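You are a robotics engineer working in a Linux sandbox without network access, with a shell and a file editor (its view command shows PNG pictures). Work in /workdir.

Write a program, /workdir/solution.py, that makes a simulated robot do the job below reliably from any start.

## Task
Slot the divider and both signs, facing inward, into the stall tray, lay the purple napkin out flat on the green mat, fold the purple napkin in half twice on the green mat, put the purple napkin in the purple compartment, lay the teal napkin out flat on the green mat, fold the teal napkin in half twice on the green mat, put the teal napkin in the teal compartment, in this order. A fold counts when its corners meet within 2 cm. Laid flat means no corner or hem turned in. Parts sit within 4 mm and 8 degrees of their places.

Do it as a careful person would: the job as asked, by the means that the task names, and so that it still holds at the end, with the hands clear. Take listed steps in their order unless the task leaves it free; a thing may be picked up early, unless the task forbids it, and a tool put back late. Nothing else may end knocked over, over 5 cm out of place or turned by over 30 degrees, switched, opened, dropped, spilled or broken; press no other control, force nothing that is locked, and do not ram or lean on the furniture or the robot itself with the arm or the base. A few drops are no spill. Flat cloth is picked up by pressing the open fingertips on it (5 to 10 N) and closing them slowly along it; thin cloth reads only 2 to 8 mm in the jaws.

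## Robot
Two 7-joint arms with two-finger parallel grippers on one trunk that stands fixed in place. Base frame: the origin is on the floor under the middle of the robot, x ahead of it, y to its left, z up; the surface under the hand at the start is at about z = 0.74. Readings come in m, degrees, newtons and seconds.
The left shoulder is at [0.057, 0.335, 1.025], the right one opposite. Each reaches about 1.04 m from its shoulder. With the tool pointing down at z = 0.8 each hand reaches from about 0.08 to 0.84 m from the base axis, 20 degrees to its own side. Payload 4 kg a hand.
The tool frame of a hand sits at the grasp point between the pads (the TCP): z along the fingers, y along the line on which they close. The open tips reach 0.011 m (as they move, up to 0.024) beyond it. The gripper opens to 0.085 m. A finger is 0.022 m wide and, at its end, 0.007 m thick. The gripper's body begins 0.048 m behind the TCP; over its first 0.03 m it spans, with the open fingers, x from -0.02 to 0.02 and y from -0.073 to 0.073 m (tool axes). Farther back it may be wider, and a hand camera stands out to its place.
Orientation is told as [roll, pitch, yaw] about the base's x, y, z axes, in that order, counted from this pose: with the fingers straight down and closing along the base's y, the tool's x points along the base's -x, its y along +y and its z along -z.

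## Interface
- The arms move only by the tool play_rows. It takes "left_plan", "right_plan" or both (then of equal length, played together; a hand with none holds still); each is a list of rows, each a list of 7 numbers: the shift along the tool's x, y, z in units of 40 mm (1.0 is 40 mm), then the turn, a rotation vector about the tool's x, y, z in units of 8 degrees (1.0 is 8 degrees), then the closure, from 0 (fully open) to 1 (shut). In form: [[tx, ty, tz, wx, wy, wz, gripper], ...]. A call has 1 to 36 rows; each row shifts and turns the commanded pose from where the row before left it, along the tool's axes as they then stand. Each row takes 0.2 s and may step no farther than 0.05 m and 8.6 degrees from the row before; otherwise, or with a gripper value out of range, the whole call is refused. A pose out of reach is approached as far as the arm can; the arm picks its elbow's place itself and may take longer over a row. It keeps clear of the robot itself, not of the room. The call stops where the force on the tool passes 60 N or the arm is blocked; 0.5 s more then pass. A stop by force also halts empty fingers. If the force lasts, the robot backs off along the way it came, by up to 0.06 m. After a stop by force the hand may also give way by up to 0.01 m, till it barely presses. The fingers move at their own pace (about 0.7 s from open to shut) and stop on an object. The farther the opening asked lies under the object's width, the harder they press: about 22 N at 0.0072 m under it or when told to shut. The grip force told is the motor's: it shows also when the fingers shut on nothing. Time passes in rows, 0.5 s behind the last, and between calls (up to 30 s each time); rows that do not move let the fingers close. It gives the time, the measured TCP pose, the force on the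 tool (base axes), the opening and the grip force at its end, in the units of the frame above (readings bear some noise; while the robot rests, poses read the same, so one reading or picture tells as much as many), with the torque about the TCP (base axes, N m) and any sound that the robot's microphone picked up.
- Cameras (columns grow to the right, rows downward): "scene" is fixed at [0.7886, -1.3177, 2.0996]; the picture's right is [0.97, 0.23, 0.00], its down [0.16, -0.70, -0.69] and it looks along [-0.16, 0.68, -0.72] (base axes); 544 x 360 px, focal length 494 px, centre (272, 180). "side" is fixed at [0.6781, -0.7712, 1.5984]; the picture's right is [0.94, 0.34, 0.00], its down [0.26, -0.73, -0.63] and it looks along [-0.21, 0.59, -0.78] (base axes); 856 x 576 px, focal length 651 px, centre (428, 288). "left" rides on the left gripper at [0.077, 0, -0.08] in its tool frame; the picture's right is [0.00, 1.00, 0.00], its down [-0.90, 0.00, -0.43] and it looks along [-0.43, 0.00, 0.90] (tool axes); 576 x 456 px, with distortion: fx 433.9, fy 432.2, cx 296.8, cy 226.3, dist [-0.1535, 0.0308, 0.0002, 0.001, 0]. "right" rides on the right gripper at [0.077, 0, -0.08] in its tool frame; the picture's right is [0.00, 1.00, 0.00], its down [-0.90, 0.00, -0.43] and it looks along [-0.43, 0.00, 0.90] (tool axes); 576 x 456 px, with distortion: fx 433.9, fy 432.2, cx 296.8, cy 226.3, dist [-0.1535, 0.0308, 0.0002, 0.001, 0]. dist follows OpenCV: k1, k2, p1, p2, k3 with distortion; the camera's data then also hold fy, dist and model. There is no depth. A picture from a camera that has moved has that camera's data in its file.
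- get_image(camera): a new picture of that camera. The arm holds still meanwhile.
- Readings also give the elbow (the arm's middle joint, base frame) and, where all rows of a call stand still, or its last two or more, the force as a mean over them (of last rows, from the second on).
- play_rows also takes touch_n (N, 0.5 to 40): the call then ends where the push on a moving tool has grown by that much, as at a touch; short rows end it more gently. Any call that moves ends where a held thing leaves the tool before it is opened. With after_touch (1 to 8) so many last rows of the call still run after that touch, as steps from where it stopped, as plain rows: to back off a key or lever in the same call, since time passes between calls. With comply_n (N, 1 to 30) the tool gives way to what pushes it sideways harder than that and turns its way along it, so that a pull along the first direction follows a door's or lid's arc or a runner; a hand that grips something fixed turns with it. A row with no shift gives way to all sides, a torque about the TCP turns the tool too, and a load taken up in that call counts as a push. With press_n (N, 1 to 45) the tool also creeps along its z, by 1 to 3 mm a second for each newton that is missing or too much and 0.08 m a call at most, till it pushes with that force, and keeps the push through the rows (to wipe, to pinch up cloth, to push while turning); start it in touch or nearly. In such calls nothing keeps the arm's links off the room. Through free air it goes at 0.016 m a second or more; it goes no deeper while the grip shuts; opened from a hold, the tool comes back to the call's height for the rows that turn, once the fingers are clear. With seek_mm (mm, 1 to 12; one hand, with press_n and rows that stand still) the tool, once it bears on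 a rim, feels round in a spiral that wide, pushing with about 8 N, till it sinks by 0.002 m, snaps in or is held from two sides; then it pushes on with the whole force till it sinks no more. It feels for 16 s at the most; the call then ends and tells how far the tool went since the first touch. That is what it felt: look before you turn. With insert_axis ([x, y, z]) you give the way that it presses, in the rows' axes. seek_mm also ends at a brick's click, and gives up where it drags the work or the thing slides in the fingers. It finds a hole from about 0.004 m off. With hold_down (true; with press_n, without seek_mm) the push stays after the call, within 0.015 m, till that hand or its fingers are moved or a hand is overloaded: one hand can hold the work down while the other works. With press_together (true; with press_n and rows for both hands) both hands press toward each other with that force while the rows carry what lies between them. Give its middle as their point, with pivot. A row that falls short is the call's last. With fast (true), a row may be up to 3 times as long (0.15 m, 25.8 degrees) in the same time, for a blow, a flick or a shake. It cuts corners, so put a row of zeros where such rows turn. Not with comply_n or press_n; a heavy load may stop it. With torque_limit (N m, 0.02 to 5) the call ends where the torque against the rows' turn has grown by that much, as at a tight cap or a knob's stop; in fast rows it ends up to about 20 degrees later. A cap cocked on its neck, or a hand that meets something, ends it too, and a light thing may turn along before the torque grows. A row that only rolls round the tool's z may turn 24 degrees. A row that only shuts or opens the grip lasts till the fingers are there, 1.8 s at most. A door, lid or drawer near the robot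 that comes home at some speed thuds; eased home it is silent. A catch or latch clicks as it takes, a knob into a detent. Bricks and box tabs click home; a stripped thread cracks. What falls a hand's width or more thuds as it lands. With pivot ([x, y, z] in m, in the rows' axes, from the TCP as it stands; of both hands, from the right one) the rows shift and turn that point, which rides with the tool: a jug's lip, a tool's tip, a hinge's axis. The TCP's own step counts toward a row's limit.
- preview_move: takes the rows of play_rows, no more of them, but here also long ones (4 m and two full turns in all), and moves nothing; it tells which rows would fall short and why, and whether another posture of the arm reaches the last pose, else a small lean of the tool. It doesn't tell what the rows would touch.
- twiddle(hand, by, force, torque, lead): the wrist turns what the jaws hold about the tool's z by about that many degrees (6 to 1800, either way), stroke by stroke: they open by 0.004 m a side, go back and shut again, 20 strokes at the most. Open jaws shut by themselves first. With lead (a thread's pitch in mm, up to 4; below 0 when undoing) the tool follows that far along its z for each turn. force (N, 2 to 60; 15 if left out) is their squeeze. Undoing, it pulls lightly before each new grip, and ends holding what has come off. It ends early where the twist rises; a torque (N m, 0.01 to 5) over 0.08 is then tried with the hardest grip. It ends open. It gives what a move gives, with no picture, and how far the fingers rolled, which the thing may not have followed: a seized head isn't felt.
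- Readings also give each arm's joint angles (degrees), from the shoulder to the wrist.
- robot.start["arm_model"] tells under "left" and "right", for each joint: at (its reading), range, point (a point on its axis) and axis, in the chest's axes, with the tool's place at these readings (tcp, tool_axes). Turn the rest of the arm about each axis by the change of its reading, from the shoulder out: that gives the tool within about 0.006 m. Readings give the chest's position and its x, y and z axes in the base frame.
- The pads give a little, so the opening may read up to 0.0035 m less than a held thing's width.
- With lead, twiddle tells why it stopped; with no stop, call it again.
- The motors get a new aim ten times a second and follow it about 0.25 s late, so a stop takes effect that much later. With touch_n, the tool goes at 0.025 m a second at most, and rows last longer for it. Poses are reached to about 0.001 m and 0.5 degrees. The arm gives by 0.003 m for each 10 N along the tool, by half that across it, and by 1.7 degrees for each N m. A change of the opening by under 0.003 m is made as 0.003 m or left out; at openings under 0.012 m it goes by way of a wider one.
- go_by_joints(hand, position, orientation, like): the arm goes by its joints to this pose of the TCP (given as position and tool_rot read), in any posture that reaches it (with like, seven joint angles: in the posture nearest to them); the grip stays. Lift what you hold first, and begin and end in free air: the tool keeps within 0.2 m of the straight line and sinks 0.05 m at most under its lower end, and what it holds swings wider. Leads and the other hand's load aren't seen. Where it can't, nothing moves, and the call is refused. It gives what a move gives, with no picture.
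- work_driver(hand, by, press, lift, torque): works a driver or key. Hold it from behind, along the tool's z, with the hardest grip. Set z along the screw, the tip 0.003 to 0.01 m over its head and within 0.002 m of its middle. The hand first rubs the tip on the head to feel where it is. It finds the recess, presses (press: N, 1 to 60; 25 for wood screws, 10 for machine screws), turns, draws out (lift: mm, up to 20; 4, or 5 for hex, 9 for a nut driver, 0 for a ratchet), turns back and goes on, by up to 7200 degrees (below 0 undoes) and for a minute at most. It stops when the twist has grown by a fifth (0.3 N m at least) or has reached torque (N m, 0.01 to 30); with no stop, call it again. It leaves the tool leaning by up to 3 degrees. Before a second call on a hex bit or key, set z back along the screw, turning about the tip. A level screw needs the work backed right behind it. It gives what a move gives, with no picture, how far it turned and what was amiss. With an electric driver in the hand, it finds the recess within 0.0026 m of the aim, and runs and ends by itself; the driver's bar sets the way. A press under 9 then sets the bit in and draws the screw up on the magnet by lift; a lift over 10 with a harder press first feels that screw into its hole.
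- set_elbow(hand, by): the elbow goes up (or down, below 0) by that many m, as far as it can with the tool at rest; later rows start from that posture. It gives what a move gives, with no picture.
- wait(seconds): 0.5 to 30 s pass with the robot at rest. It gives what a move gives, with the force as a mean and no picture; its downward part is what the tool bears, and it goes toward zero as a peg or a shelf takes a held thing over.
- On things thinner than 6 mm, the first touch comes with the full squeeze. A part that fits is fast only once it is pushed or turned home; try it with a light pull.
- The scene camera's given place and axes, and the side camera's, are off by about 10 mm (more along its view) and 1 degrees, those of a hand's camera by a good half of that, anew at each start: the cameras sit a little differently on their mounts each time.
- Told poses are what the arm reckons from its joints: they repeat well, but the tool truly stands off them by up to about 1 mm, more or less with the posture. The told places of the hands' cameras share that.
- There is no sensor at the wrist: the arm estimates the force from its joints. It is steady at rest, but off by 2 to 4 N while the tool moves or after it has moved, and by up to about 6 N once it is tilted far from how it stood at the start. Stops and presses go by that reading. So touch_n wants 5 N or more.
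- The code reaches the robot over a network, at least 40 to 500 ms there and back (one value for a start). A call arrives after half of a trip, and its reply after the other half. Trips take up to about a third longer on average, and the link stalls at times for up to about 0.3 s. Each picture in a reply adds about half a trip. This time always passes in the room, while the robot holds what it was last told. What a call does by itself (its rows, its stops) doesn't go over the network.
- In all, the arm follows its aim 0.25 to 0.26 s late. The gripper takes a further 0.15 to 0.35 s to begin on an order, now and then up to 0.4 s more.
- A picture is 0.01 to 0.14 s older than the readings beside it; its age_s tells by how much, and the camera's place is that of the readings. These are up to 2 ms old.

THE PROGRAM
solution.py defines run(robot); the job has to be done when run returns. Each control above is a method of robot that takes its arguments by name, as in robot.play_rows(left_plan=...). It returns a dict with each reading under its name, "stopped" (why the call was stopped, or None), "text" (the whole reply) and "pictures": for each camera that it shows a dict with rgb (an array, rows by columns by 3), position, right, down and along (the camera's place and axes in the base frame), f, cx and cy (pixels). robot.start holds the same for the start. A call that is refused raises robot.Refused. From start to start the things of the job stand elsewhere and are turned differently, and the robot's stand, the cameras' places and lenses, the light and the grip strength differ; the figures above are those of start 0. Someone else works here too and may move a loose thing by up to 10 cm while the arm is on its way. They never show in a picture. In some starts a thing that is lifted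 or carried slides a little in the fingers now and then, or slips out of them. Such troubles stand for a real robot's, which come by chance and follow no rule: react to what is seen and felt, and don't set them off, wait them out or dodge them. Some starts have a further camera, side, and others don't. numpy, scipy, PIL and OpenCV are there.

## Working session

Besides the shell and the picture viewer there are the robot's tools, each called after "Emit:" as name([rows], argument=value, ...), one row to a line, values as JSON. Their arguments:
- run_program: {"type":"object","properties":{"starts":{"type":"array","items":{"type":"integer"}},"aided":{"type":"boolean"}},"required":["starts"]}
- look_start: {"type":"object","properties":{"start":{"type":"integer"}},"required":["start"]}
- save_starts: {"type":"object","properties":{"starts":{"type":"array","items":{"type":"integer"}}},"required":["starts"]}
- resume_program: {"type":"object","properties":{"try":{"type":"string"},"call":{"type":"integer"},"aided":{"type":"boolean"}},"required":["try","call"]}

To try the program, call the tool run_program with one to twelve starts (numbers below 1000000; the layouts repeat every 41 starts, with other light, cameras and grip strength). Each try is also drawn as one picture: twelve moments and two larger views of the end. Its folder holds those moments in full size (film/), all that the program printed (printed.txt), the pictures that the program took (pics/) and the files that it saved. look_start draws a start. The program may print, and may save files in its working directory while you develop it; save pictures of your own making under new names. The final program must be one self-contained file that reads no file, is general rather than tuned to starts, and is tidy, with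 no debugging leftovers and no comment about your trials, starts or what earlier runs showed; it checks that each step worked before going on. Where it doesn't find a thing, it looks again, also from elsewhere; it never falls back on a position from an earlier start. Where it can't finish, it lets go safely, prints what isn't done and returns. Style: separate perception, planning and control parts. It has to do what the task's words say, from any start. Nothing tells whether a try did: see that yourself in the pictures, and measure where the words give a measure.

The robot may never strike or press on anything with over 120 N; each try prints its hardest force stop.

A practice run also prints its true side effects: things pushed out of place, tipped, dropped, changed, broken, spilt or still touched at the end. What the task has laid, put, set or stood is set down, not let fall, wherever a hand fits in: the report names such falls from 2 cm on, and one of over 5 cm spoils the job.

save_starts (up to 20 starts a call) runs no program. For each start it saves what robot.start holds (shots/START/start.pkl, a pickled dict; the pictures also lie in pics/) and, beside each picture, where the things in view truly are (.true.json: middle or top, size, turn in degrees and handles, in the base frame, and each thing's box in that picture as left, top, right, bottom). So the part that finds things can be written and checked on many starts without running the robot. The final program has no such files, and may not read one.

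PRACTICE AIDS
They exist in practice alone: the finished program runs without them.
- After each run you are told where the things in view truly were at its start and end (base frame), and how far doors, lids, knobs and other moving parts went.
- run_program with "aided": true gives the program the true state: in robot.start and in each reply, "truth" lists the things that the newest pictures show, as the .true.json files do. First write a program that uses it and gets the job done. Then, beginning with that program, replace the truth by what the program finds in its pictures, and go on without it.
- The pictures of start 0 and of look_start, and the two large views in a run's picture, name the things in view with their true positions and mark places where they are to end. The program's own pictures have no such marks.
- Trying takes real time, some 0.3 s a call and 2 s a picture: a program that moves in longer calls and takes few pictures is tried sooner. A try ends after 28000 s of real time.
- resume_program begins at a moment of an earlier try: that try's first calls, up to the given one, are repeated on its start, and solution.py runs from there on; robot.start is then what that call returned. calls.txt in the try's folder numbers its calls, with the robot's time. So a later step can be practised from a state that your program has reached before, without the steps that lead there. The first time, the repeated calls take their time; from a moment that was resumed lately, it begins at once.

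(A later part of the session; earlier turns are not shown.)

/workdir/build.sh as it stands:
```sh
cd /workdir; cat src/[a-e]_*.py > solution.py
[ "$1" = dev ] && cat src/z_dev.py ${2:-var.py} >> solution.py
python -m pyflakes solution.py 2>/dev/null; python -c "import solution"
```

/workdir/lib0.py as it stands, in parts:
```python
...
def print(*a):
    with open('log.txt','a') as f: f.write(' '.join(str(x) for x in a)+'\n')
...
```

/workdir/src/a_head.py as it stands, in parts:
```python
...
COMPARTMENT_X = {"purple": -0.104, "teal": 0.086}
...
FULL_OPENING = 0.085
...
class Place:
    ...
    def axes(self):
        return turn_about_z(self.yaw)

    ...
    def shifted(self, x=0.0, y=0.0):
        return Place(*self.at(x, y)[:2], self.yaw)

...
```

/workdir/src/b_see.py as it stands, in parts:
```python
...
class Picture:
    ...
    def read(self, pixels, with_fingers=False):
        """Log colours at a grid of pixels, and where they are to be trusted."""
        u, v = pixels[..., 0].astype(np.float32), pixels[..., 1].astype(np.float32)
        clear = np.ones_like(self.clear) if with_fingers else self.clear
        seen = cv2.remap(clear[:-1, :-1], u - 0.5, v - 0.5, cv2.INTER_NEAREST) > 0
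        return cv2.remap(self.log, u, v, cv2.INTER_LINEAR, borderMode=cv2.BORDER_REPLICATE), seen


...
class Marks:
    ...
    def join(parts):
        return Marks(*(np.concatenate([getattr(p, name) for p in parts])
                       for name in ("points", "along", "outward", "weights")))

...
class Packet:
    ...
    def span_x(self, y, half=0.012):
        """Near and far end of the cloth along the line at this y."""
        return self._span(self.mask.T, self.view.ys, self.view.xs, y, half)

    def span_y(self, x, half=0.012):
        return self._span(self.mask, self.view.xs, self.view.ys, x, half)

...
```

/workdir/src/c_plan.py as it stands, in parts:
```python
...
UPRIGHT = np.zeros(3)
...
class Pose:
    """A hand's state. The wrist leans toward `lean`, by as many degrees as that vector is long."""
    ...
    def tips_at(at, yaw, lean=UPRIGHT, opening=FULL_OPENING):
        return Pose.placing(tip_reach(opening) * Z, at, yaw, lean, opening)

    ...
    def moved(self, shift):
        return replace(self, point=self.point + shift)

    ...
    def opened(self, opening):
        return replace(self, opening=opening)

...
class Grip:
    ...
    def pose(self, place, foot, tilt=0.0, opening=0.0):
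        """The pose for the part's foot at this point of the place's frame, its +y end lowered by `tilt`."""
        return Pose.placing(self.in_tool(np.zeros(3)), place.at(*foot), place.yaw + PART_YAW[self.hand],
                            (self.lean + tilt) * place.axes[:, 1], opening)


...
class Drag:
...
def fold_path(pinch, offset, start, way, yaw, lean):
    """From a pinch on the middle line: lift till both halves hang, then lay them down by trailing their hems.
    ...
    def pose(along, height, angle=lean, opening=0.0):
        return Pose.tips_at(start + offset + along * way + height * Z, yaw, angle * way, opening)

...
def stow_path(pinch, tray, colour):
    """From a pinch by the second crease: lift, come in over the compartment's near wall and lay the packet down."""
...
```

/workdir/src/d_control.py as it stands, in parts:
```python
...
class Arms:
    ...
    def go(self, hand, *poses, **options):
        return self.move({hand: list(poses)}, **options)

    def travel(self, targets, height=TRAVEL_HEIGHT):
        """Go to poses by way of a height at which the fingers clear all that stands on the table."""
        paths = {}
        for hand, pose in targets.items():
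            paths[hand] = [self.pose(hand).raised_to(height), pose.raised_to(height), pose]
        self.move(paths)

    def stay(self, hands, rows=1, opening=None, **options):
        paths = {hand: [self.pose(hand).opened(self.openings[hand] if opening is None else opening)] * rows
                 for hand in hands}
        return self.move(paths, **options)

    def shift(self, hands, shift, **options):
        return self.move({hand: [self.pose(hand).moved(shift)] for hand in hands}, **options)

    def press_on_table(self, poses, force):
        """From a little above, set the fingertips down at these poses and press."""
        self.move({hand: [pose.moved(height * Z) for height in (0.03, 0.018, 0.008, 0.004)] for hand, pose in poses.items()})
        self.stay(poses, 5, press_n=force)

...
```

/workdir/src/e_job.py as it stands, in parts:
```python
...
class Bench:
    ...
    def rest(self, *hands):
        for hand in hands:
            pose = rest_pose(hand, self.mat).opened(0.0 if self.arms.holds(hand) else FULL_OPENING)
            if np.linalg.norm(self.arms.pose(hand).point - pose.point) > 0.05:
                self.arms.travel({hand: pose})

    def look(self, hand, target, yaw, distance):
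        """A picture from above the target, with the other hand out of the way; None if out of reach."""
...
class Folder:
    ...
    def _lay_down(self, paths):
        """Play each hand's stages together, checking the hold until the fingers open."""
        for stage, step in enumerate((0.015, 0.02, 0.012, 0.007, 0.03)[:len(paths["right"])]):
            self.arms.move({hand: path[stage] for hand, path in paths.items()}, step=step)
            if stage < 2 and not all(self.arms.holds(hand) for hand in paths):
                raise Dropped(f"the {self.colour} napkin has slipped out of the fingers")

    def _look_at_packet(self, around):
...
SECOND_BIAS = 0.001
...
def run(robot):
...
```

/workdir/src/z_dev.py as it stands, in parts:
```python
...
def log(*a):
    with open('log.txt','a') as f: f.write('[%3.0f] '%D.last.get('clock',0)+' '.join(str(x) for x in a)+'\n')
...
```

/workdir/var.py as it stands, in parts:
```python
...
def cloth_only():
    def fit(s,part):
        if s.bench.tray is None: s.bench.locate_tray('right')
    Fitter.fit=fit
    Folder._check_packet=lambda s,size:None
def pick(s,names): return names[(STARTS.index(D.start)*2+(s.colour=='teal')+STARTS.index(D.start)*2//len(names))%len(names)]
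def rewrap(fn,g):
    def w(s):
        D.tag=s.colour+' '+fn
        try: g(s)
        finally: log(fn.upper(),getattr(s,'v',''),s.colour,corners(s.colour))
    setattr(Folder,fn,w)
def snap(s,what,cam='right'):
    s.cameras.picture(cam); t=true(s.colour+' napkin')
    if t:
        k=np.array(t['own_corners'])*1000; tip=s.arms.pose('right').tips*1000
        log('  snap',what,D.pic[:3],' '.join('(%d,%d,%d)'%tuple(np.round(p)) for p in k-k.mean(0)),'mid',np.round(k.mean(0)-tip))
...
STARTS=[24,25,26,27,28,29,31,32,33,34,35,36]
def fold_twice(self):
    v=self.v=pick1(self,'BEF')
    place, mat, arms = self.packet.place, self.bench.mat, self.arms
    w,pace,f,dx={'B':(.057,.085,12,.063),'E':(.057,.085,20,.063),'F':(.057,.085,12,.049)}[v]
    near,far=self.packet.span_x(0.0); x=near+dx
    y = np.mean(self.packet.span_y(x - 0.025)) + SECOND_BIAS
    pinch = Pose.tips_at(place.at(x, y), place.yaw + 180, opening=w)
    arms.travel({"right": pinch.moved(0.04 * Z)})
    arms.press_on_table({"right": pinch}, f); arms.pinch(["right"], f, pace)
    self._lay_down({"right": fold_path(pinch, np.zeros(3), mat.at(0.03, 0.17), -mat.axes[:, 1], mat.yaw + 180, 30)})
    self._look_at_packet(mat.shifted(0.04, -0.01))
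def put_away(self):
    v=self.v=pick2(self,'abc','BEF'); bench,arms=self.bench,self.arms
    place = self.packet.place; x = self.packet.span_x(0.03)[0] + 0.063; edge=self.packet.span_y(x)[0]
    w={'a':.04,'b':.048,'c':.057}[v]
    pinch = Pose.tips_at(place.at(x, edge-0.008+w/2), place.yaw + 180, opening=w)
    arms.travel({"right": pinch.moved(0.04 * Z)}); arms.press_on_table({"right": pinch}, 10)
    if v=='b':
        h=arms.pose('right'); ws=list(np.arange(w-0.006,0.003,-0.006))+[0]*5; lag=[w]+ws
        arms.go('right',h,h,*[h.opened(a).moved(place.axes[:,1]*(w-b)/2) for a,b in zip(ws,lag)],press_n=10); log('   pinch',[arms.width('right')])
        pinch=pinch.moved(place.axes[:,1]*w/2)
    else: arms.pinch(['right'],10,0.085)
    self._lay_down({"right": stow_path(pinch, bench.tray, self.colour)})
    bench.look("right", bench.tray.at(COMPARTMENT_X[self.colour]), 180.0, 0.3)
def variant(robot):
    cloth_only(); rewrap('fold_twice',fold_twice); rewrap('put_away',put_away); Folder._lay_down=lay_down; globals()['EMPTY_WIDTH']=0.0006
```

Emit:
run_program(starts=[24,25,26,27,28,29,31,32,33,34,35,36], aided=true)

```text
start 24: the program ran to its end; ended at 314 s after 156 calls; force stops 0; side effects: none; picture: runs/026_start24/film.png
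truly, at the start (base frame, m): plywood divider middle [0.664, -0.108, 0.767], turned -95.0 degrees; stall sign middle [0.624, -0.057, 0.776], turned -95.0 degrees; stall sign middle [0.616, -0.153, 0.776], turned -95.0 degrees; purple napkin middle [0.37, 0.29, 0.74], its own corners [[0.23, 0.43, 0.74], [0.23, 0.15, 0.74], [0.51, 0.15, 0.74], [0.51, 0.43, 0.74]], 100% lying open; green mat top [0.4, -0.035, 0.74], turned -90.0 degrees; purple compartment top [0.33, -0.37, 0.745], turned -90.0 degrees; teal napkin middle [0.67, 0.29, 0.74], its own corners [[0.53, 0.43, 0.74], [0.53, 0.15, 0.74], [0.81, 0.15, 0.74], [0.81, 0.43, 0.74]], 100% lying open; teal compartment top [0.521, -0.37, 0.745], turned -90.0 degrees; sign block middle [0.642, -0.107, 0.75], turned -95.0 degrees; stall tray middle [0.435, -0.37, 0.757], turned -90.0 degrees
truly, at the end (base frame, m): plywood divider middle [0.664, -0.108, 0.767], turned -95.0 degrees; stall sign middle [0.624, -0.057, 0.776], turned -95.0 degrees; stall sign middle [0.616, -0.153, 0.776], turned -95.0 degrees; purple napkin middle [0.33, -0.373, 0.75], its own corners [[0.261, -0.316, 0.747], [0.262, -0.316, 0.745], [0.259, -0.31, 0.746], [0.267, -0.312, 0.746]], 24% lying open; green mat top [0.4, -0.035, 0.74], turned -90.0 degrees; purple compartment top [0.33, -0.37, 0.745], turned -90.0 degrees; teal napkin middle [0.522, -0.374, 0.749], its own corners [[0.458, -0.315, 0.749], [0.446, -0.319, 0.745], [0.446, -0.313, 0.745], [0.462, -0.31, 0.746]], 24% lying open; teal compartment top [0.521, -0.37, 0.745], turned -90.0 degrees; stall tray middle [0.435, -0.37, 0.757], turned -90.0 degrees

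start 25: the program ran to its end; ended at 334 s after 157 calls; force stops 0; side effects: none; picture: runs/026_start25/film.png
truly, at the start (base frame, m): plywood divider middle [0.659, -0.101, 0.767], turned -97.0 degrees; stall sign middle [0.622, -0.048, 0.776], turned -97.0 degrees; stall sign middle [0.61, -0.143, 0.776], turned -97.0 degrees; purple napkin middle [0.36, 0.292, 0.74], its own corners [[0.219, 0.432, 0.74], [0.22, 0.152, 0.74], [0.5, 0.153, 0.74], [0.499, 0.433, 0.74]], 100% lying open; green mat top [0.4, -0.035, 0.74], turned -90.0 degrees; purple compartment top [0.331, -0.37, 0.745], turned -90.0 degrees; teal napkin middle [0.67, 0.29, 0.74], its own corners [[0.53, 0.43, 0.74], [0.53, 0.15, 0.74], [0.81, 0.15, 0.74], [0.81, 0.43, 0.74]], 100% lying open; teal compartment top [0.522, -0.37, 0.745], turned -90.0 degrees; sign block middle [0.638, -0.098, 0.75], turned -97.0 degrees; stall tray middle [0.435, -0.37, 0.757], turned -90.0 degrees
truly, at the end (base frame, m): plywood divider middle [0.659, -0.101, 0.767], turned -97.0 degrees; stall sign middle [0.622, -0.048, 0.776], turned -97.0 degrees; stall sign middle [0.61, -0.143, 0.776], turned -97.0 degrees; purple napkin middle [0.329, -0.372, 0.752], its own corners [[0.27, -0.31, 0.747], [0.268, -0.314, 0.745], [0.256, -0.311, 0.746], [0.272, -0.304, 0.746]], 23% lying open; green mat top [0.4, -0.035, 0.74], turned -90.0 degrees; purple compartment top [0.331, -0.37, 0.745], turned -90.0 degrees; teal napkin middle [0.523, -0.376, 0.75], its own corners [[0.461, -0.315, 0.746], [0.456, -0.315, 0.745], [0.457, -0.309, 0.745], [0.462, -0.314, 0.746]], 23% lying open; teal compartment top [0.522, -0.37, 0.745], turned -90.0 degrees; stall tray middle [0.435, -0.37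, 0.757], turned -90.0 degrees

start 26: the program ran to its end; ended at 330 s after 154 calls; force stops 0; side effects: none; picture: runs/026_start26/film.png
truly, at the start (base frame, m): plywood divider middle [0.71, -0.046, 0.767], turned -89.0 degrees; stall sign middle [0.665, 0.001, 0.776], turned -89.0 degrees; stall sign middle [0.666, -0.095, 0.776], turned -89.0 degrees; purple napkin middle [0.42, 0.34, 0.74], its own corners [[0.28, 0.48, 0.74], [0.28, 0.2, 0.74], [0.56, 0.2, 0.74], [0.56, 0.48, 0.74]], 100% lying open; green mat top [0.45, 0.015, 0.74], turned -90.0 degrees; purple compartment top [0.381, -0.32, 0.745], turned -90.0 degrees; teal napkin middle [0.72, 0.34, 0.74], its own corners [[0.58, 0.48, 0.74], [0.58, 0.2, 0.74], [0.86, 0.2, 0.74], [0.86, 0.48, 0.74]], 100% lying open; teal compartment top [0.572, -0.32, 0.745], turned -90.0 degrees; stall tray middle [0.485, -0.32, 0.757], turned -90.0 degrees
truly, at the end (base frame, m): plywood divider middle [0.71, -0.046, 0.767], turned -89.0 degrees; stall sign middle [0.665, 0.001, 0.776], turned -89.0 degrees; stall sign middle [0.666, -0.095, 0.776], turned -89.0 degrees; purple napkin middle [0.383, -0.328, 0.75], its own corners [[0.316, -0.266, 0.747], [0.317, -0.27, 0.745], [0.314, -0.265, 0.746], [0.317, -0.267, 0.746]], 23% lying open; green mat top [0.45, 0.015, 0.74], turned -90.0 degrees; purple compartment top [0.381, -0.32, 0.745], turned -90.0 degrees; teal napkin middle [0.574, -0.329, 0.75], its own corners [[0.506, -0.271, 0.747], [0.501, -0.278, 0.747], [0.517, -0.255, 0.745], [0.52, -0.265, 0.746]], 23% lying open; teal compartment top [0.572, -0.32, 0.745], turned -90.0 degrees; stall tray middle [0.485, -0.32, 0.757], turned -90.0 degrees

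start 27: the program ran to its end; ended at 320 s after 151 calls; force stops 0; side effects: none; picture: runs/026_start27/film.png
truly, at the start (base frame, m): plywood divider middle [0.659, 0.002, 0.767], turned -93.0 degrees; stall sign middle [0.617, 0.053, 0.776], turned -93.0 degrees; stall sign middle [0.612, -0.043, 0.776], turned -93.0 degrees; purple napkin middle [0.37, 0.39, 0.74], its own corners [[0.23, 0.53, 0.74], [0.23, 0.25, 0.74], [0.51, 0.25, 0.74], [0.51, 0.53, 0.74]], 100% lying open; green mat top [0.4, 0.065, 0.74], turned -90.0 degrees; purple compartment top [0.33, -0.27, 0.745], turned -90.0 degrees; teal napkin middle [0.67, 0.39, 0.74], its own corners [[0.53, 0.53, 0.74], [0.53, 0.25, 0.74], [0.81, 0.25, 0.74], [0.81, 0.53, 0.74]], 100% lying open; teal compartment top [0.521, -0.27, 0.745], turned -90.0 degrees; stall tray middle [0.435, -0.27, 0.757], turned -90.0 degrees
truly, at the end (base frame, m): plywood divider middle [0.659, 0.002, 0.767], turned -93.0 degrees; stall sign middle [0.617, 0.053, 0.776], turned -93.0 degrees; stall sign middle [0.612, -0.043, 0.776], turned -93.0 degrees; purple napkin middle [0.33, -0.288, 0.752], its own corners [[0.269, -0.236, 0.746], [0.267, -0.236, 0.745], [0.267, -0.226, 0.745], [0.273, -0.232, 0.746]], 20% lying open; green mat top [0.4, 0.065, 0.74], turned -90.0 degrees; purple compartment top [0.331, -0.27, 0.745], turned -90.0 degrees; teal napkin middle [0.519, -0.286, 0.751], its own corners [[0.451, -0.24, 0.747], [0.455, -0.228, 0.745], [0.45, -0.227, 0.746], [0.456, -0.231, 0.747]], 20% lying open; teal compartment top [0.522, -0.27, 0.745], turned -90.0 degrees; stall tray middle [0.435, -0.27, 0.757], turned -90.0 degrees

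start 28: the program ran to its end; ended at 307 s after 150 calls; force stops 0; side effects: none; picture: runs/026_start28/film.png
truly, at the start (base frame, m): plywood divider middle [0.718, -0.052, 0.767], turned -95.0 degrees; stall sign middle [0.678, 0.0, 0.776], turned -95.0 degrees; stall sign middle [0.67, -0.096, 0.776], turned -95.0 degrees; purple napkin middle [0.397, 0.333, 0.74], its own corners [[0.253, 0.469, 0.74], [0.261, 0.189, 0.74], [0.541, 0.197, 0.74], [0.533, 0.477, 0.74]], 100% lying open; green mat top [0.45, 0.015, 0.74], turned -90.0 degrees; purple compartment top [0.381, -0.32, 0.745], turned -90.0 degrees; teal napkin middle [0.72, 0.34, 0.74], its own corners [[0.58, 0.48, 0.74], [0.58, 0.2, 0.74], [0.86, 0.2, 0.74], [0.86, 0.48, 0.74]], 100% lying open; teal compartment top [0.572, -0.32, 0.745], turned -90.0 degrees; stall tray middle [0.485, -0.32, 0.757], turned -90.0 degrees; sign block middle [0.696, -0.05, 0.75], turned -95.0 degrees
truly, at the end (base frame, m): plywood divider middle [0.718, -0.052, 0.767], turned -95.0 degrees; stall sign middle [0.678, 0.0, 0.776], turned -95.0 degrees; stall sign middle [0.67, -0.096, 0.776], turned -95.0 degrees; purple napkin middle [0.38, -0.336, 0.752], its own corners [[0.305, -0.288, 0.745], [0.329, -0.277, 0.745], [0.312, -0.28, 0.745], [0.316, -0.276, 0.745]], 20% lying open; green mat top [0.45, 0.015, 0.74], turned -90.0 degrees; purple compartment top [0.381, -0.32, 0.745], turned -90.0 degrees; teal napkin middle [0.576, -0.327, 0.75], its own corners [[0.504, -0.268, 0.746], [0.515, -0.274, 0.745], [0.508, -0.276, 0.745], [0.514, -0.259, 0.745]], 23% lying open; teal compartment top [0.572, -0.32, 0.745], turned -90.0 degrees; stall tray middle [0.485, -0.32, 0.757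], turned -90.0 degrees

start 29: the program ran to its end; ended at 309 s after 160 calls; force stops 0; side effects: none; picture: runs/026_start29/film.png
truly, at the start (base frame, m): plywood divider middle [0.662, 0.005, 0.767], turned -90.0 degrees; stall sign middle [0.618, 0.053, 0.776], turned -90.0 degrees; stall sign middle [0.618, -0.043, 0.776], turned -90.0 degrees; purple napkin middle [0.37, 0.39, 0.74], its own corners [[0.23, 0.53, 0.74], [0.23, 0.25, 0.74], [0.51, 0.25, 0.74], [0.51, 0.53, 0.74]], 100% lying open; green mat top [0.4, 0.065, 0.74], turned -90.0 degrees; purple compartment top [0.33, -0.27, 0.745], turned -90.0 degrees; teal napkin middle [0.67, 0.39, 0.74], its own corners [[0.53, 0.53, 0.74], [0.53, 0.25, 0.74], [0.81, 0.25, 0.74], [0.81, 0.53, 0.74]], 100% lying open; teal compartment top [0.521, -0.27, 0.745], turned -90.0 degrees; stall tray middle [0.435, -0.27, 0.757], turned -90.0 degrees; sign block middle [0.64, 0.005, 0.75], turned -90.0 degrees
truly, at the end (base frame, m): plywood divider middle [0.662, 0.005, 0.767], turned -90.0 degrees; stall sign middle [0.618, 0.053, 0.776], turned -90.0 degrees; stall sign middle [0.618, -0.043, 0.776], turned -90.0 degrees; purple napkin middle [0.331, -0.274, 0.749], its own corners [[0.264, -0.215, 0.747], [0.262, -0.219, 0.745], [0.257, -0.216, 0.746], [0.263, -0.213, 0.746]], 23% lying open; green mat top [0.4, 0.065, 0.74], turned -90.0 degrees; purple compartment top [0.33, -0.27, 0.745], turned -90.0 degrees; teal napkin middle [0.522, -0.274, 0.749], its own corners [[0.458, -0.214, 0.747], [0.451, -0.217, 0.745], [0.45, -0.214, 0.746], [0.457, -0.216, 0.746]], 23% lying open; teal compartment top [0.521, -0.27, 0.745], turned -90.0 degrees; stall tray middle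 [0.435, -0.27, 0.757], turned -90.0 degrees

start 31: the program ran to its end; ended at 314 s after 150 calls; force stops 0; side effects: none; picture: runs/026_start31/film.png
truly, at the start (base frame, m): plywood divider middle [0.662, 0.005, 0.767], turned -90.0 degrees; stall sign middle [0.618, 0.053, 0.776], turned -90.0 degrees; stall sign middle [0.618, -0.043, 0.776], turned -90.0 degrees; purple napkin middle [0.37, 0.39, 0.74], its own corners [[0.23, 0.53, 0.74], [0.23, 0.25, 0.74], [0.51, 0.25, 0.74], [0.51, 0.53, 0.74]], 100% lying open; green mat top [0.4, 0.065, 0.74], turned -90.0 degrees; purple compartment top [0.33, -0.27, 0.745], turned -90.0 degrees; teal napkin middle [0.67, 0.39, 0.74], its own corners [[0.53, 0.53, 0.74], [0.53, 0.25, 0.74], [0.81, 0.25, 0.74], [0.81, 0.53, 0.74]], 100% lying open; teal compartment top [0.521, -0.27, 0.745], turned -90.0 degrees; stall tray middle [0.435, -0.27, 0.757], turned -90.0 degrees
truly, at the end (base frame, m): plywood divider middle [0.662, 0.005, 0.767], turned -90.0 degrees; stall sign middle [0.618, 0.053, 0.776], turned -90.0 degrees; stall sign middle [0.618, -0.043, 0.776], turned -90.0 degrees; purple napkin middle [0.335, -0.282, 0.75], its own corners [[0.266, -0.224, 0.746], [0.275, -0.222, 0.745], [0.271, -0.22, 0.746], [0.27, -0.221, 0.746]], 21% lying open; green mat top [0.4, 0.065, 0.74], turned -90.0 degrees; purple compartment top [0.33, -0.27, 0.745], turned -90.0 degrees; teal napkin middle [0.522, -0.277, 0.749], its own corners [[0.451, -0.227, 0.747], [0.453, -0.221, 0.745], [0.455, -0.213, 0.746], [0.457, -0.218, 0.746]], 21% lying open; teal compartment top [0.521, -0.27, 0.745], turned -90.0 degrees; stall tray middle [0.435, -0.27, 0.757], turned -90.0 degrees

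start 32: the program ran to its end; ended at 315 s after 151 calls; force stops 0; side effects: none; picture: runs/026_start32/film.png
truly, at the start (base frame, m): plywood divider middle [0.662, -0.095, 0.767], turned -90.0 degrees; stall sign middle [0.618, -0.047, 0.776], turned -90.0 degrees; stall sign middle [0.618, -0.143, 0.776], turned -90.0 degrees; purple napkin middle [0.37, 0.29, 0.74], its own corners [[0.23, 0.43, 0.74], [0.23, 0.15, 0.74], [0.51, 0.15, 0.74], [0.51, 0.43, 0.74]], 100% lying open; green mat top [0.4, -0.035, 0.74], turned -90.0 degrees; purple compartment top [0.331, -0.37, 0.745], turned -90.0 degrees; teal napkin middle [0.67, 0.29, 0.74], its own corners [[0.53, 0.43, 0.74], [0.53, 0.15, 0.74], [0.81, 0.15, 0.74], [0.81, 0.43, 0.74]], 100% lying open; teal compartment top [0.522, -0.37, 0.745], turned -90.0 degrees; sign block middle [0.64, -0.095, 0.75], turned -90.0 degrees; stall tray middle [0.435, -0.37, 0.757], turned -90.0 degrees
truly, at the end (base frame, m): plywood divider middle [0.662, -0.095, 0.767], turned -90.0 degrees; stall sign middle [0.618, -0.047, 0.776], turned -90.0 degrees; stall sign middle [0.618, -0.143, 0.776], turned -90.0 degrees; purple napkin middle [0.33, -0.38, 0.751], its own corners [[0.267, -0.325, 0.747], [0.273, -0.317, 0.745], [0.259, -0.315, 0.745], [0.279, -0.32, 0.746]], 22% lying open; green mat top [0.4, -0.035, 0.74], turned -90.0 degrees; purple compartment top [0.331, -0.37, 0.745], turned -90.0 degrees; teal napkin middle [0.531, -0.361, 0.76], its own corners [[0.451, -0.328, 0.746], [0.459, -0.325, 0.745], [0.519, -0.256, 0.772], [0.538, -0.257, 0.774]], 26% lying open; teal compartment top [0.522, -0.37, 0.745], turned -90.0 degrees; stall tray middle [0.435, -0.37, 0.757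], turned -90.0 degrees

start 33: the program ran to its end; ended at 307 s after 152 calls; force stops 0; side effects: none; picture: runs/026_start33/film.png
truly, at the start (base frame, m): plywood divider middle [0.662, -0.095, 0.767], turned -90.0 degrees; stall sign middle [0.618, -0.047, 0.776], turned -90.0 degrees; stall sign middle [0.618, -0.143, 0.776], turned -90.0 degrees; purple napkin middle [0.37, 0.29, 0.74], its own corners [[0.23, 0.43, 0.74], [0.23, 0.15, 0.74], [0.51, 0.15, 0.74], [0.51, 0.43, 0.74]], 100% lying open; green mat top [0.4, -0.035, 0.74], turned -90.0 degrees; purple compartment top [0.33, -0.37, 0.745], turned -90.0 degrees; teal napkin middle [0.67, 0.29, 0.74], its own corners [[0.53, 0.43, 0.74], [0.53, 0.15, 0.74], [0.81, 0.15, 0.74], [0.81, 0.43, 0.74]], 100% lying open; teal compartment top [0.521, -0.37, 0.745], turned -90.0 degrees; sign block middle [0.64, -0.095, 0.75], turned -90.0 degrees; stall tray middle [0.435, -0.37, 0.757], turned -90.0 degrees
truly, at the end (base frame, m): plywood divider middle [0.662, -0.095, 0.767], turned -90.0 degrees; stall sign middle [0.618, -0.047, 0.776], turned -90.0 degrees; stall sign middle [0.618, -0.143, 0.776], turned -90.0 degrees; purple napkin middle [0.33, -0.382, 0.75], its own corners [[0.258, -0.332, 0.747], [0.263, -0.328, 0.745], [0.259, -0.32, 0.745], [0.267, -0.327, 0.746]], 22% lying open; green mat top [0.4, -0.035, 0.74], turned -90.0 degrees; purple compartment top [0.33, -0.37, 0.745], turned -90.0 degrees; teal napkin middle [0.52, -0.382, 0.75], its own corners [[0.445, -0.337, 0.747], [0.461, -0.319, 0.745], [0.46, -0.313, 0.746], [0.453, -0.325, 0.746]], 21% lying open; teal compartment top [0.521, -0.37, 0.745], turned -90.0 degrees; stall tray middle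 [0.435, -0.37, 0.757], turned -90.0 degrees

start 34: the program ran to its end; ended at 352 s after 159 calls; force stops 0; side effects: none; picture: runs/026_start34/film.png
truly, at the start (base frame, m): plywood divider middle [0.662, -0.095, 0.767], turned -90.0 degrees; stall sign middle [0.618, -0.047, 0.776], turned -90.0 degrees; stall sign middle [0.618, -0.143, 0.776], turned -90.0 degrees; purple napkin middle [0.37, 0.29, 0.74], its own corners [[0.23, 0.43, 0.74], [0.23, 0.15, 0.74], [0.51, 0.15, 0.74], [0.51, 0.43, 0.74]], 100% lying open; green mat top [0.4, -0.035, 0.74], turned -90.0 degrees; purple compartment top [0.33, -0.37, 0.745], turned -90.0 degrees; teal napkin middle [0.67, 0.29, 0.74], its own corners [[0.53, 0.43, 0.74], [0.53, 0.15, 0.74], [0.81, 0.15, 0.74], [0.81, 0.43, 0.74]], 100% lying open; teal compartment top [0.521, -0.37, 0.745], turned -90.0 degrees; stall tray middle [0.435, -0.37, 0.757], turned -90.0 degrees; sign block middle [0.64, -0.095, 0.75], turned -90.0 degrees
truly, at the end (base frame, m): plywood divider middle [0.662, -0.095, 0.767], turned -90.0 degrees; stall sign middle [0.618, -0.047, 0.776], turned -90.0 degrees; stall sign middle [0.618, -0.143, 0.776], turned -90.0 degrees; purple napkin middle [0.346, -0.347, 0.759], its own corners [[0.264, -0.322, 0.748], [0.274, -0.332, 0.745], [0.35, -0.256, 0.755], [0.345, -0.258, 0.767]], 23% lying open; green mat top [0.4, -0.035, 0.74], turned -90.0 degrees; purple compartment top [0.331, -0.37, 0.745], turned -90.0 degrees; teal napkin middle [0.52, -0.377, 0.749], its own corners [[0.453, -0.32, 0.746], [0.462, -0.309, 0.745], [0.461, -0.309, 0.746], [0.454, -0.319, 0.746]], 22% lying open; teal compartment top [0.522, -0.37, 0.745], turned -90.0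 degrees; stall tray middle [0.435, -0.37, 0.757], turned -90.0 degrees

start 35: the program ran to its end; ended at 335 s after 158 calls; force stops 0; side effects: none; picture: runs/026_start35/film.png
truly, at the start (base frame, m): plywood divider middle [0.662, -0.095, 0.767], turned -90.0 degrees; stall sign middle [0.618, -0.047, 0.776], turned -90.0 degrees; stall sign middle [0.618, -0.143, 0.776], turned -90.0 degrees; purple napkin middle [0.37, 0.29, 0.74], its own corners [[0.23, 0.43, 0.74], [0.23, 0.15, 0.74], [0.51, 0.15, 0.74], [0.51, 0.43, 0.74]], 100% lying open; green mat top [0.4, -0.035, 0.74], turned -90.0 degrees; purple compartment top [0.331, -0.37, 0.745], turned -90.0 degrees; teal napkin middle [0.67, 0.29, 0.74], its own corners [[0.53, 0.43, 0.74], [0.53, 0.15, 0.74], [0.81, 0.15, 0.74], [0.81, 0.43, 0.74]], 100% lying open; teal compartment top [0.522, -0.37, 0.745], turned -90.0 degrees; sign block middle [0.64, -0.095, 0.75], turned -90.0 degrees; stall tray middle [0.435, -0.37, 0.757], turned -90.0 degrees
truly, at the end (base frame, m): plywood divider middle [0.662, -0.095, 0.767], turned -90.0 degrees; stall sign middle [0.618, -0.047, 0.776], turned -90.0 degrees; stall sign middle [0.618, -0.143, 0.776], turned -90.0 degrees; purple napkin middle [0.329, -0.371, 0.751], its own corners [[0.265, -0.314, 0.747], [0.256, -0.318, 0.745], [0.262, -0.303, 0.745], [0.27, -0.311, 0.747]], 22% lying open; green mat top [0.4, -0.035, 0.74], turned -90.0 degrees; purple compartment top [0.331, -0.37, 0.745], turned -90.0 degrees; teal napkin middle [0.524, -0.38, 0.75], its own corners [[0.459, -0.321, 0.747], [0.458, -0.32, 0.745], [0.458, -0.313, 0.746], [0.465, -0.317, 0.746]], 22% lying open; teal compartment top [0.522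, -0.37, 0.745], turned -90.0 degrees; stall tray middle [0.435, -0.37, 0.757], turned -90.0 degrees

start 36: the program ran to its end; ended at 311 s after 154 calls; force stops 0; side effects: none; picture: runs/026_start36/film.png
truly, at the start (base frame, m): plywood divider middle [0.662, -0.095, 0.767], turned -90.0 degrees; stall sign middle [0.618, -0.047, 0.776], turned -90.0 degrees; stall sign middle [0.618, -0.143, 0.776], turned -90.0 degrees; purple napkin middle [0.37, 0.29, 0.74], its own corners [[0.23, 0.43, 0.74], [0.23, 0.15, 0.74], [0.51, 0.15, 0.74], [0.51, 0.43, 0.74]], 100% lying open; green mat top [0.4, -0.035, 0.74], turned -90.0 degrees; purple compartment top [0.33, -0.37, 0.745], turned -90.0 degrees; teal napkin middle [0.67, 0.29, 0.74], its own corners [[0.53, 0.43, 0.74], [0.53, 0.15, 0.74], [0.81, 0.15, 0.74], [0.81, 0.43, 0.74]], 100% lying open; teal compartment top [0.521, -0.37, 0.745], turned -90.0 degrees; sign block middle [0.64, -0.095, 0.75], turned -90.0 degrees; stall tray middle [0.435, -0.37, 0.757], turned -90.0 degrees
truly, at the end (base frame, m): plywood divider middle [0.662, -0.095, 0.767], turned -90.0 degrees; stall sign middle [0.618, -0.047, 0.776], turned -90.0 degrees; stall sign middle [0.618, -0.143, 0.776], turned -90.0 degrees; purple napkin middle [0.332, -0.379, 0.75], its own corners [[0.259, -0.327, 0.746], [0.267, -0.319, 0.745], [0.266, -0.317, 0.746], [0.279, -0.309, 0.746]], 21% lying open; green mat top [0.4, -0.035, 0.74], turned -90.0 degrees; purple compartment top [0.331, -0.37, 0.745], turned -90.0 degrees; teal napkin middle [0.52, -0.373, 0.753], its own corners [[0.453, -0.321, 0.75], [0.458, -0.316, 0.745], [0.458, -0.3, 0.745], [0.488, -0.297, 0.746]], 21% lying open; teal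 compartment top [0.522, -0.37, 0.745], turned -90.0 degrees; stall tray middle [0.435, -0.37, 0.757], turned -90.0 degrees
```

```bash
cd /workdir && cat > cl.py <<'E'
import glob,re,sys,os
n=sys.argv[1] if len(sys.argv)>1 else sorted(os.listdir('runs'))[-1][:3]; full=len(sys.argv)>2
rows=[]
for r in sorted(glob.glob(f'runs/{n}_*')):
    cur=[]; txt=open(r+'/log.txt').read()
    for l in txt.splitlines():
        l=re.sub(r'^\[ *\d+\] +','',l)
        if l.startswith('LAY_OUT'): cur=[r[9:].replace('start','s')+l[8]]; rows.append(cur)
        elif l.startswith('pinch'): cur.append('w'+','.join('%.1f'%(float(x)*1000) for x in re.findall(r'[\d.]+',l)))
        elif l.startswith('FOLD_ONCE'): cur.append('F1 '+re.search(r'GAP (\d+)',l).group(1))
        elif l.startswith(('FOLD_TWICE','PUT_AWAY')): cur.append(re.sub(r'FOLD_TWICE|PUT_AWAY| purple| teal| open [\d.]+| span.*','',l).strip().replace('GAP','G').replace('top ','t'))
        elif l.startswith('snap') and full: cur.append('\n      '+l[5:])
    if 'Error' in txt: print(r,txt[-500:])
    p=open(r+'/printed.txt').read()[:90]
    if p.strip(): print(r,p)
for c in sorted(rows,key=lambda c:[x[0] for x in c if ' G ' in x][:1]): print(' | '.join(c))
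E
python cl.py
```

```text
s24p | w1.5,2.1 | F1 1 | w2.5 | B (-1,0,2) (-2,-4,0) (1,3,0) (1,0,1) t26 G 8 | w2.1 | a (-1,-2,7) (0,-2,5) (-3,3,6) (4,1,6) t27 G 8
s25t | w1.6,1.6 | F1 4 | w2.3 | B (3,0,1) (-6,-6,0) (-1,3,1) (3,2,1) t23 G 13 | w2.0 | b (2,-1,6) (-3,-1,5) (-2,4,5) (3,0,6) t27 G 7
s27p | w1.4,2.2 | F1 8 | w2.5 | B (4,0,2) (-8,-9,0) (2,6,0) (2,1,1) t25 G 18 | w2.5 | c (0,-3,6) (-2,-3,5) (-2,6,5) (4,0,6) t32 G 10
s28t | w2.0,1.7 | F1 2 | w2.8 | B (-4,2,1) (-2,-8,0) (-1,-5,0) (7,13,0) t21 G 23 | w2.0 | a (-6,1,6) (4,-4,5) (-2,-6,5) (3,10,5) t23 G 18
s31p | w1.6,2.1 | F1 3 | w2.1 | B (-5,0,2) (5,-1,2) (2,2,3) (-2,0,2) t19 G 11 | w2.1 | b (-4,-2,6) (4,0,5) (0,1,6) (0,0,6) t26 G 9
s32t | w2.0,1.5 | F1 2 | w1.5 | B (-23,-19,0) (-16,-20,0) (21,20,0) (18,19,1) t38 G 60 | w1.5 | c (-40,-36,6) (-32,-33,5) (27,35,32) (46,34,34) t54 G 115
s34p | w2.0,1.5 | F1 8 | w1.5 | B (-34,-13,3) (-20,-14,0) (35,14,1) (19,13,0) t48 G 75 | w1.5 | a (-44,-29,8) (-34,-39,5) (41,36,15) (36,34,27) t55 G 108
s35t | w2.0,1.5 | F1 4 | w2.4 | B (-2,-1,2) (0,-5,0) (2,4,1) (1,2,1) t30 G 9 | w2.0 | b (-1,-3,7) (-2,-2,5) (-2,4,6) (5,0,6) t32 G 8
s24t | w1.5,2.9 | F1 4 | w3.6 | E (5,1,2) (-7,-6,0) (-4,2,1) (6,3,1) t20 G 17 | w2.1 | a (5,0,9) (-7,-4,5) (-7,1,5) (9,4,6) t30 G 18
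s26p | w1.9,1.9 | F1 3 | w2.2 | E (-1,1,2) (2,-4,0) (-1,1,1) (0,1,1) t23 G 7 | w1.9 | b (0,1,7) (1,-3,5) (-2,2,6) (1,0,6) t29 G 5
s27t | w1.4,2.2 | F1 5 | w2.5 | E (4,0,2) (-2,-2,0) (-3,1,1) (1,0,1) t24 G 8 | w2.2 | c (-2,-8,7) (2,3,5) (-3,4,6) (3,0,7) t29 G 13
s29p | w2.9,1.6 | F1 5 | w2.3 | E (4,3,1) (-2,-4,0) (-2,0,1) (0,1,1) t19 G 10 | w2.0 | a (2,0,7) (0,-3,5) (-4,0,6) (1,2,6) t28 G 7
s31t | w2.1,2.1 | F1 3 | w2.1 | E (0,-2,1) (-2,-4,0) (0,3,1) (3,3,1) t21 G 10 | w2.1 | b (-3,-7,7) (-1,-1,5) (1,6,6) (3,1,6) t28 G 14
s33p | w1.9,1.9 | F1 1 | w4.9 | E (-2,0,2) (-4,-7,0) (-2,4,0) (8,2,1) t29 G 15 | w2.3 | c (-3,-5,7) (1,-1,5) (-2,6,5) (5,0,6) t33 G 12
s34t | w2.0,1.5 | F1 5 | w4.8 | E (-4,-7,1) (0,2,0) (7,10,1) (-3,-4,1) t18 G 21 | w2.0 | a (-4,-5,6) (4,5,5) (3,5,6) (-3,-4,6) t25 G 14
s36p | w1.9,1.9 | F1 1 | w3.4 | E (-8,-8,2) (-2,-3,0) (0,2,1) (9,9,1) t32 G 25 | w1.9 | b (-8,-9,6) (0,-1,5) (-1,1,6) (11,9,6) t33 G 26
s25p | w1.6,2.0 | F1 8 | w2.0 | F (4,1,2) (3,-3,0) (-7,0,0) (0,2,1) t22 G 11 | w2.0 | a (3,0,7) (1,-4,5) (-10,-1,6) (5,5,6) t31 G 17
s26t | w1.5,1.9 | F1 1 | w3.0 | F (-3,0,2) (-8,-10,2) (6,9,0) (4,2,1) t25 G 25 | w1.9 | b (-5,-3,7) (-10,-10,7) (6,12,5) (9,2,6) t30 G 28
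s28p | w1.7,2.0 | F1 2 | w2.8 | F (-3,1,2) (4,-5,0) (-1,0,1) (1,4,1) t19 G 10 | w2.0 | c (-10,-8,5) (13,3,5) (-2,0,5) (0,4,5) t32 G 26
s29t | w2.9,1.6 | F1 5 | w2.0 | F (6,3,2) (-7,-5,0) (-4,0,1) (4,0,1) t18 G 16 | w2.0 | a (4,1,7) (-3,-1,5) (-4,1,6) (3,0,6) t26 G 8
s32p | w1.5,2.0 | F1 3 | w2.4 | F (0,-1,1) (0,-1,0) (-11,0,0) (11,2,1) t23 G 22 | w2.4 | b (-2,-5,7) (3,2,5) (-10,4,5) (9,0,6) t28 G 20
s33t | w1.5,1.9 | F1 3 | w2.7 | F (-3,-4,2) (3,0,1) (3,6,1) (-3,-3,1) t30 G 13 | w4.9 | c (-9,-13,7) (6,4,5) (5,10,6) (-1,-1,6) t34 G 28
s35p | w2.0,2.0 | F1 3 | w2.0 | F (3,0,2) (-7,-5,0) (0,6,0) (4,0,1) t18 G 14 | w2.0 | a (1,-2,7) (-7,-6,5) (-1,8,5) (6,0,7) t31 G 16
s36t | w1.5,1.9 | F1 2 | w1.9 | F (-4,-6,1) (-5,-7,0) (-10,2,1) (20,11,4) t31 G 32 | w1.9 | b (-11,-12,10) (-6,-7,5) (-6,8,5) (23,11,6) t34 G 42
```

```bash
cd /workdir
python - <<'E'
import subprocess,re
o=subprocess.run('python cl.py 026 full',shell=True,capture_output=True,text=True).stdout
for blk in re.split(r'\n(?=s\d)',o):
    L=blk.split('\n'); name=L[0][:5]
    g=lambda s:' '.join(re.findall(r'\([-\d,]+\)',s)[:4])
    pin=[l for l in L if 'pinched' in l]; h=[l for l in L if 'hang' in l]; la=[l for l in L if 'laid' in l]
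    if not(h and la): print(name,'?'); continue
    end=la[0].split('|',1)[1]
    print(name,end.strip()[0],'HANG',g(h[0]),re.search(r'mid (\[.*?\])',h[0]).group(1).replace('.',''),'LAID',g(la[0]),'END',g(end),re.search(r'G (\d+)',end).group(1))
E
```

```text
s24p  B HANG (-5,14,7) (2,-15,-3) (6,-13,-9) (-3,13,6) [ -56   11 -111] LAID (-1,0,0) (-2,-4,0) (2,4,0) (2,0,0) END (-1,0,2) (-2,-4,0) (1,3,0) (1,0,1) 8
s25t  B HANG (0,15,6) (-4,-18,-1) (0,-10,-7) (4,12,2) [ -55   10 -110] LAID (2,2,0) (-6,-7,-1) (0,4,0) (4,2,0) END (3,0,1) (-6,-6,0) (-1,3,1) (3,2,1) 13
s27p  B HANG (2,16,5) (-2,-22,2) (2,-8,-9) (-2,14,3) [ -59    6 -111] LAID (4,2,0) (-8,-10,0) (2,6,0) (2,2,0) END (4,0,2) (-8,-9,0) (2,6,0) (2,1,1) 18
s28t  B HANG (-4,22,5) (-1,-16,4) (-1,-16,2) (5,9,-10) [ -60    1 -107] LAID (-4,2,0) (-1,-9,0) (-1,-6,0) (7,14,0) END (-4,2,1) (-2,-8,0) (-1,-5,0) (7,13,0) 23
s31p  B HANG (-8,16,9) (6,-15,-6) (6,-15,-7) (-4,15,5) [ -58    6 -111] LAID (-7,0,0) (6,-2,0) (3,2,0) (-2,2,0) END (-5,0,2) (5,-1,2) (2,2,3) (-2,0,2) 11
s32t  B HANG (-13,22,16) (-9,-27,12) (13,-18,-14) (8,22,-14) [ -54    1 -118] LAID (-23,-20,0) (-16,-20,0) (22,20,0) (18,19,0) END (-23,-19,0) (-16,-20,0) (21,20,0) (18,19,1) 60
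s34p  B HANG (-19,37,14) (-18,-8,16) (13,-38,-14) (25,9,-14) [ -37  -22 -125] LAID (-30,-14,4) (-21,-14,-1) (34,14,-2) (18,14,-2) END (-34,-13,3) (-20,-14,0) (35,14,1) (19,13,0) 75
s35t  B HANG (-4,29,10) (1,-15,-3) (-1,-15,-6) (3,0,0) [ -57    8 -109] LAID (-3,0,1) (0,-6,-1) (2,4,0) (2,2,0) END (-2,-1,2) (0,-5,0) (2,4,1) (1,2,1) 9
s24t  E HANG (4,16,4) (-3,-16,0) (-7,-8,-4) (6,8,0) [ -58    6 -109] LAID (5,2,1) (-7,-9,-1) (-4,2,0) (7,4,0) END (5,1,2) (-7,-6,0) (-4,2,1) (6,3,1) 17
s26p  E HANG (-1,10,4) (1,-11,-3) (-1,-8,-4) (1,10,2) [ -57    4 -113] LAID (-2,2,1) (2,-4,-1) (-1,2,0) (0,2,0) END (-1,1,2) (2,-4,0) (-1,1,1) (0,1,1) 7
s27t  E HANG (1,15,5) (0,-12,-3) (-1,-11,-5) (0,7,2) [ -62    2 -107] LAID (4,0,1) (-2,-2,-1) (-3,1,0) (1,1,0) END (4,0,2) (-2,-2,0) (-3,1,1) (1,0,1) 8
s29p  E HANG (-2,28,9) (4,-24,-6) (6,-23,-9) (-8,20,7) [ -66   15 -102] LAID (4,3,1) (-2,-4,-1) (-2,0,0) (0,2,0) END (4,3,1) (-2,-4,0) (-2,0,1) (0,1,1) 10
s31t  E HANG (-5,18,13) (1,-22,-5) (2,-7,-8) (2,11,0) [ -60   13 -106] LAID (0,-1,0) (-2,-5,-1) (0,3,0) (4,3,0) END (0,-2,1) (-2,-4,0) (0,3,1) (3,3,1) 10
s33p  E HANG (2,10,3) (-6,-10,1) (-5,-10,-5) (10,11,0) [ -55    6 -114] LAID (-2,0,1) (-4,-7,-1) (-3,4,-1) (8,4,0) END (-2,0,2) (-4,-7,0) (-2,4,0) (8,2,1) 15
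s34t  E HANG (-5,20,13) (5,-24,-8) (3,-3,-11) (-2,6,5) [ -64    8 -106] LAID (-4,-8,0) (0,2,-1) (8,10,0) (-4,-4,0) END (-4,-7,1) (0,2,0) (7,10,1) (-3,-4,1) 21
s36p  E HANG (-9,28,19) (3,-22,-5) (-2,-10,-6) (7,6,-8) [ -66   14 -105] LAID (-9,-9,0) (-2,-4,-1) (1,3,0) (10,9,0) END (-8,-8,2) (-2,-3,0) (0,2,1) (9,9,1) 25
s25p  F HANG (1,20,7) (8,-36,-4) (-8,6,-1) (0,9,-2) [ -50   10 -105] LAID (4,2,1) (2,-2,-1) (-8,-2,0) (1,2,0) END (4,1,2) (3,-3,0) (-7,0,0) (0,2,1) 11
s26t  F HANG (0,14,6) (-2,-22,-1) (2,-4,-9) (0,13,4) [ -49    6 -108] LAID (-2,0,0) (-7,-10,1) (5,8,-1) (3,1,0) END (-3,0,2) (-8,-10,2) (6,9,0) (4,2,1) 25
s28p  F HANG (-6,18,7) (7,-22,-1) (2,-6,-5) (-3,10,0) [ -56   12 -103] LAID (-4,1,0) (5,-5,-1) (-2,0,0) (1,4,0) END (-3,1,2) (4,-5,0) (-1,0,1) (1,4,1) 10
s29t  F HANG (-1,6,6) (1,-13,-5) (-2,2,-5) (1,6,5) [ -51   28 -102] LAID (5,3,1) (-6,-4,-1) (-4,1,0) (4,1,0) END (6,3,2) (-7,-5,0) (-4,0,1) (4,0,1) 16
s32p  F HANG (-1,5,6) (1,-6,-2) (-12,-1,-2) (12,2,-2) [ -48   11 -109] LAID (0,0,0) (-1,-2,-1) (-11,0,0) (11,2,0) END (0,-1,1) (0,-1,0) (-11,0,0) (11,2,1) 22
s33t  F HANG (-4,13,9) (7,-9,-6) (0,-9,-8) (-4,4,5) [ -53   20 -106] LAID (-4,-4,0) (5,0,-1) (3,6,1) (-3,-3,-1) END (-3,-4,2) (3,0,1) (3,6,1) (-3,-3,1) 13
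s35p  F HANG (-4,22,9) (2,-27,-4) (3,-12,-10) (0,17,6) [ -52    2 -104] LAID (2,0,1) (-6,-6,-1) (0,6,-1) (4,0,0) END (3,0,2) (-7,-5,0) (0,6,0) (4,0,1) 14
s36t  F HANG (-3,23,12) (-7,-17,2) (-10,-19,-4) (21,13,-10) [ -43   15 -111] LAID (-8,-7,1) (-7,-6,0) (-8,4,0) (22,10,0) END (-4,-6,1) (-5,-7,0) (-10,2,1) (20,11,4) 32
```

```bash
cd /workdir && cat >> vc.py <<'E'
def put_away(self):
    bench,arms=self.bench,self.arms
    place = self.packet.place; x = self.packet.span_x(0.03)[0] + 0.063; edge=self.packet.span_y(x)[0]; w=0.04; self.v='a'
    pinch = Pose.tips_at(place.at(x, edge-0.008+w/2), place.yaw + 180, opening=w)
    arms.travel({"right": pinch.moved(0.04 * Z)}); arms.press_on_table({"right": pinch}, 10); arms.pinch(['right'],10,0.085)
    self._lay_down({"right": stow_path(pinch, bench.tray, self.colour)})
    bench.look("right", bench.tray.at(COMPARTMENT_X[self.colour]), 180.0, 0.3)
E
cat > v27.py <<'E'
STARTS=[1,2,3,4,5,6,7,8,13,15,16,37]
def fold_twice(self):
    v=self.v=pick(self,'PQRS')
    place, mat, arms = self.packet.place, self.bench.mat, self.arms; R=['right']; f=20
    near,far=self.packet.span_x(0.0); x=near+0.063
    y = np.mean(self.packet.span_y(x - 0.025)) + SECOND_BIAS
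    at=lambda x,w:Pose.tips_at(place.at(x, y), place.yaw + 180, opening=w)
    w0={'P':.057,'Q':.057,'R':.057,'S':.030}[v]; first=at(x if v=='P' else far-0.018,w0)
    arms.travel({"right": first.moved(0.04 * Z)})
    eye=Pose(place.at(near-0.045,y,0.777),10.0,-20*X,FULL_OPENING)
    arms.go('left',replace(eye,point=eye.point+[0,0.15,0.12],lean=UPRIGHT),eye.moved(0.03*Z),eye)
    arms.press_on_table({"right": first}, f); total=w0
    if v=='R':
        h=arms.pose('right'); arms.go('right',h,h,*[h.opened(0.047)]*4,press_n=f)
        arms.shift(R,0.04*Z,step=0.01); pinch=at(x,0.057); total=0.067; arms.go('right',pinch.moved(0.04*Z))
        snap(self,'seed','left'); arms.press_on_table({"right": pinch}, f); arms.pinch(R,f,0.085)
    else: arms.pinch(R, f, 0.085)
    if v in 'QS':
        snap(self,'seed','left'); w=0.03 if v=='Q' else 0.057; total=0.07 if v=='Q' else 0.085
        arms.shift(R,0.008*Z); arms.stay(R,opening=w); pinch=at(x,w)
        arms.go('right',pinch.moved(0.006*Z),step=0.015); snap(self,'slid','left')
        arms.stay(R,5,press_n=f); arms.pinch(R,f,0.085)
    snap(self,'pinched','left')
    pinch=at(x,total); path=fold_path(pinch, np.zeros(3), mat.at(0.03, 0.17), -mat.axes[:, 1], mat.yaw + 180, 30)
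    arms.go('right',at(x,0.0).moved(0.03*Z),step=0.015); snap(self,'raised','left')
    arms.go('left',eye.moved([0,0.1,0.08]),replace(eye,point=eye.point+[0.05,0.3,0.15],lean=UPRIGHT)); self.bench.rest('left')
    self._lay_down({"right": path})
    self._look_at_packet(mat.shifted(0.04, -0.01))
def variant(robot):
    cloth_only(); rewrap('fold_twice',fold_twice); rewrap('put_away',put_away); globals()['EMPTY_WIDTH']=0.0006
E
cat vc.py v27.py > var.py; ./build.sh dev
```

```text
(no output)
```

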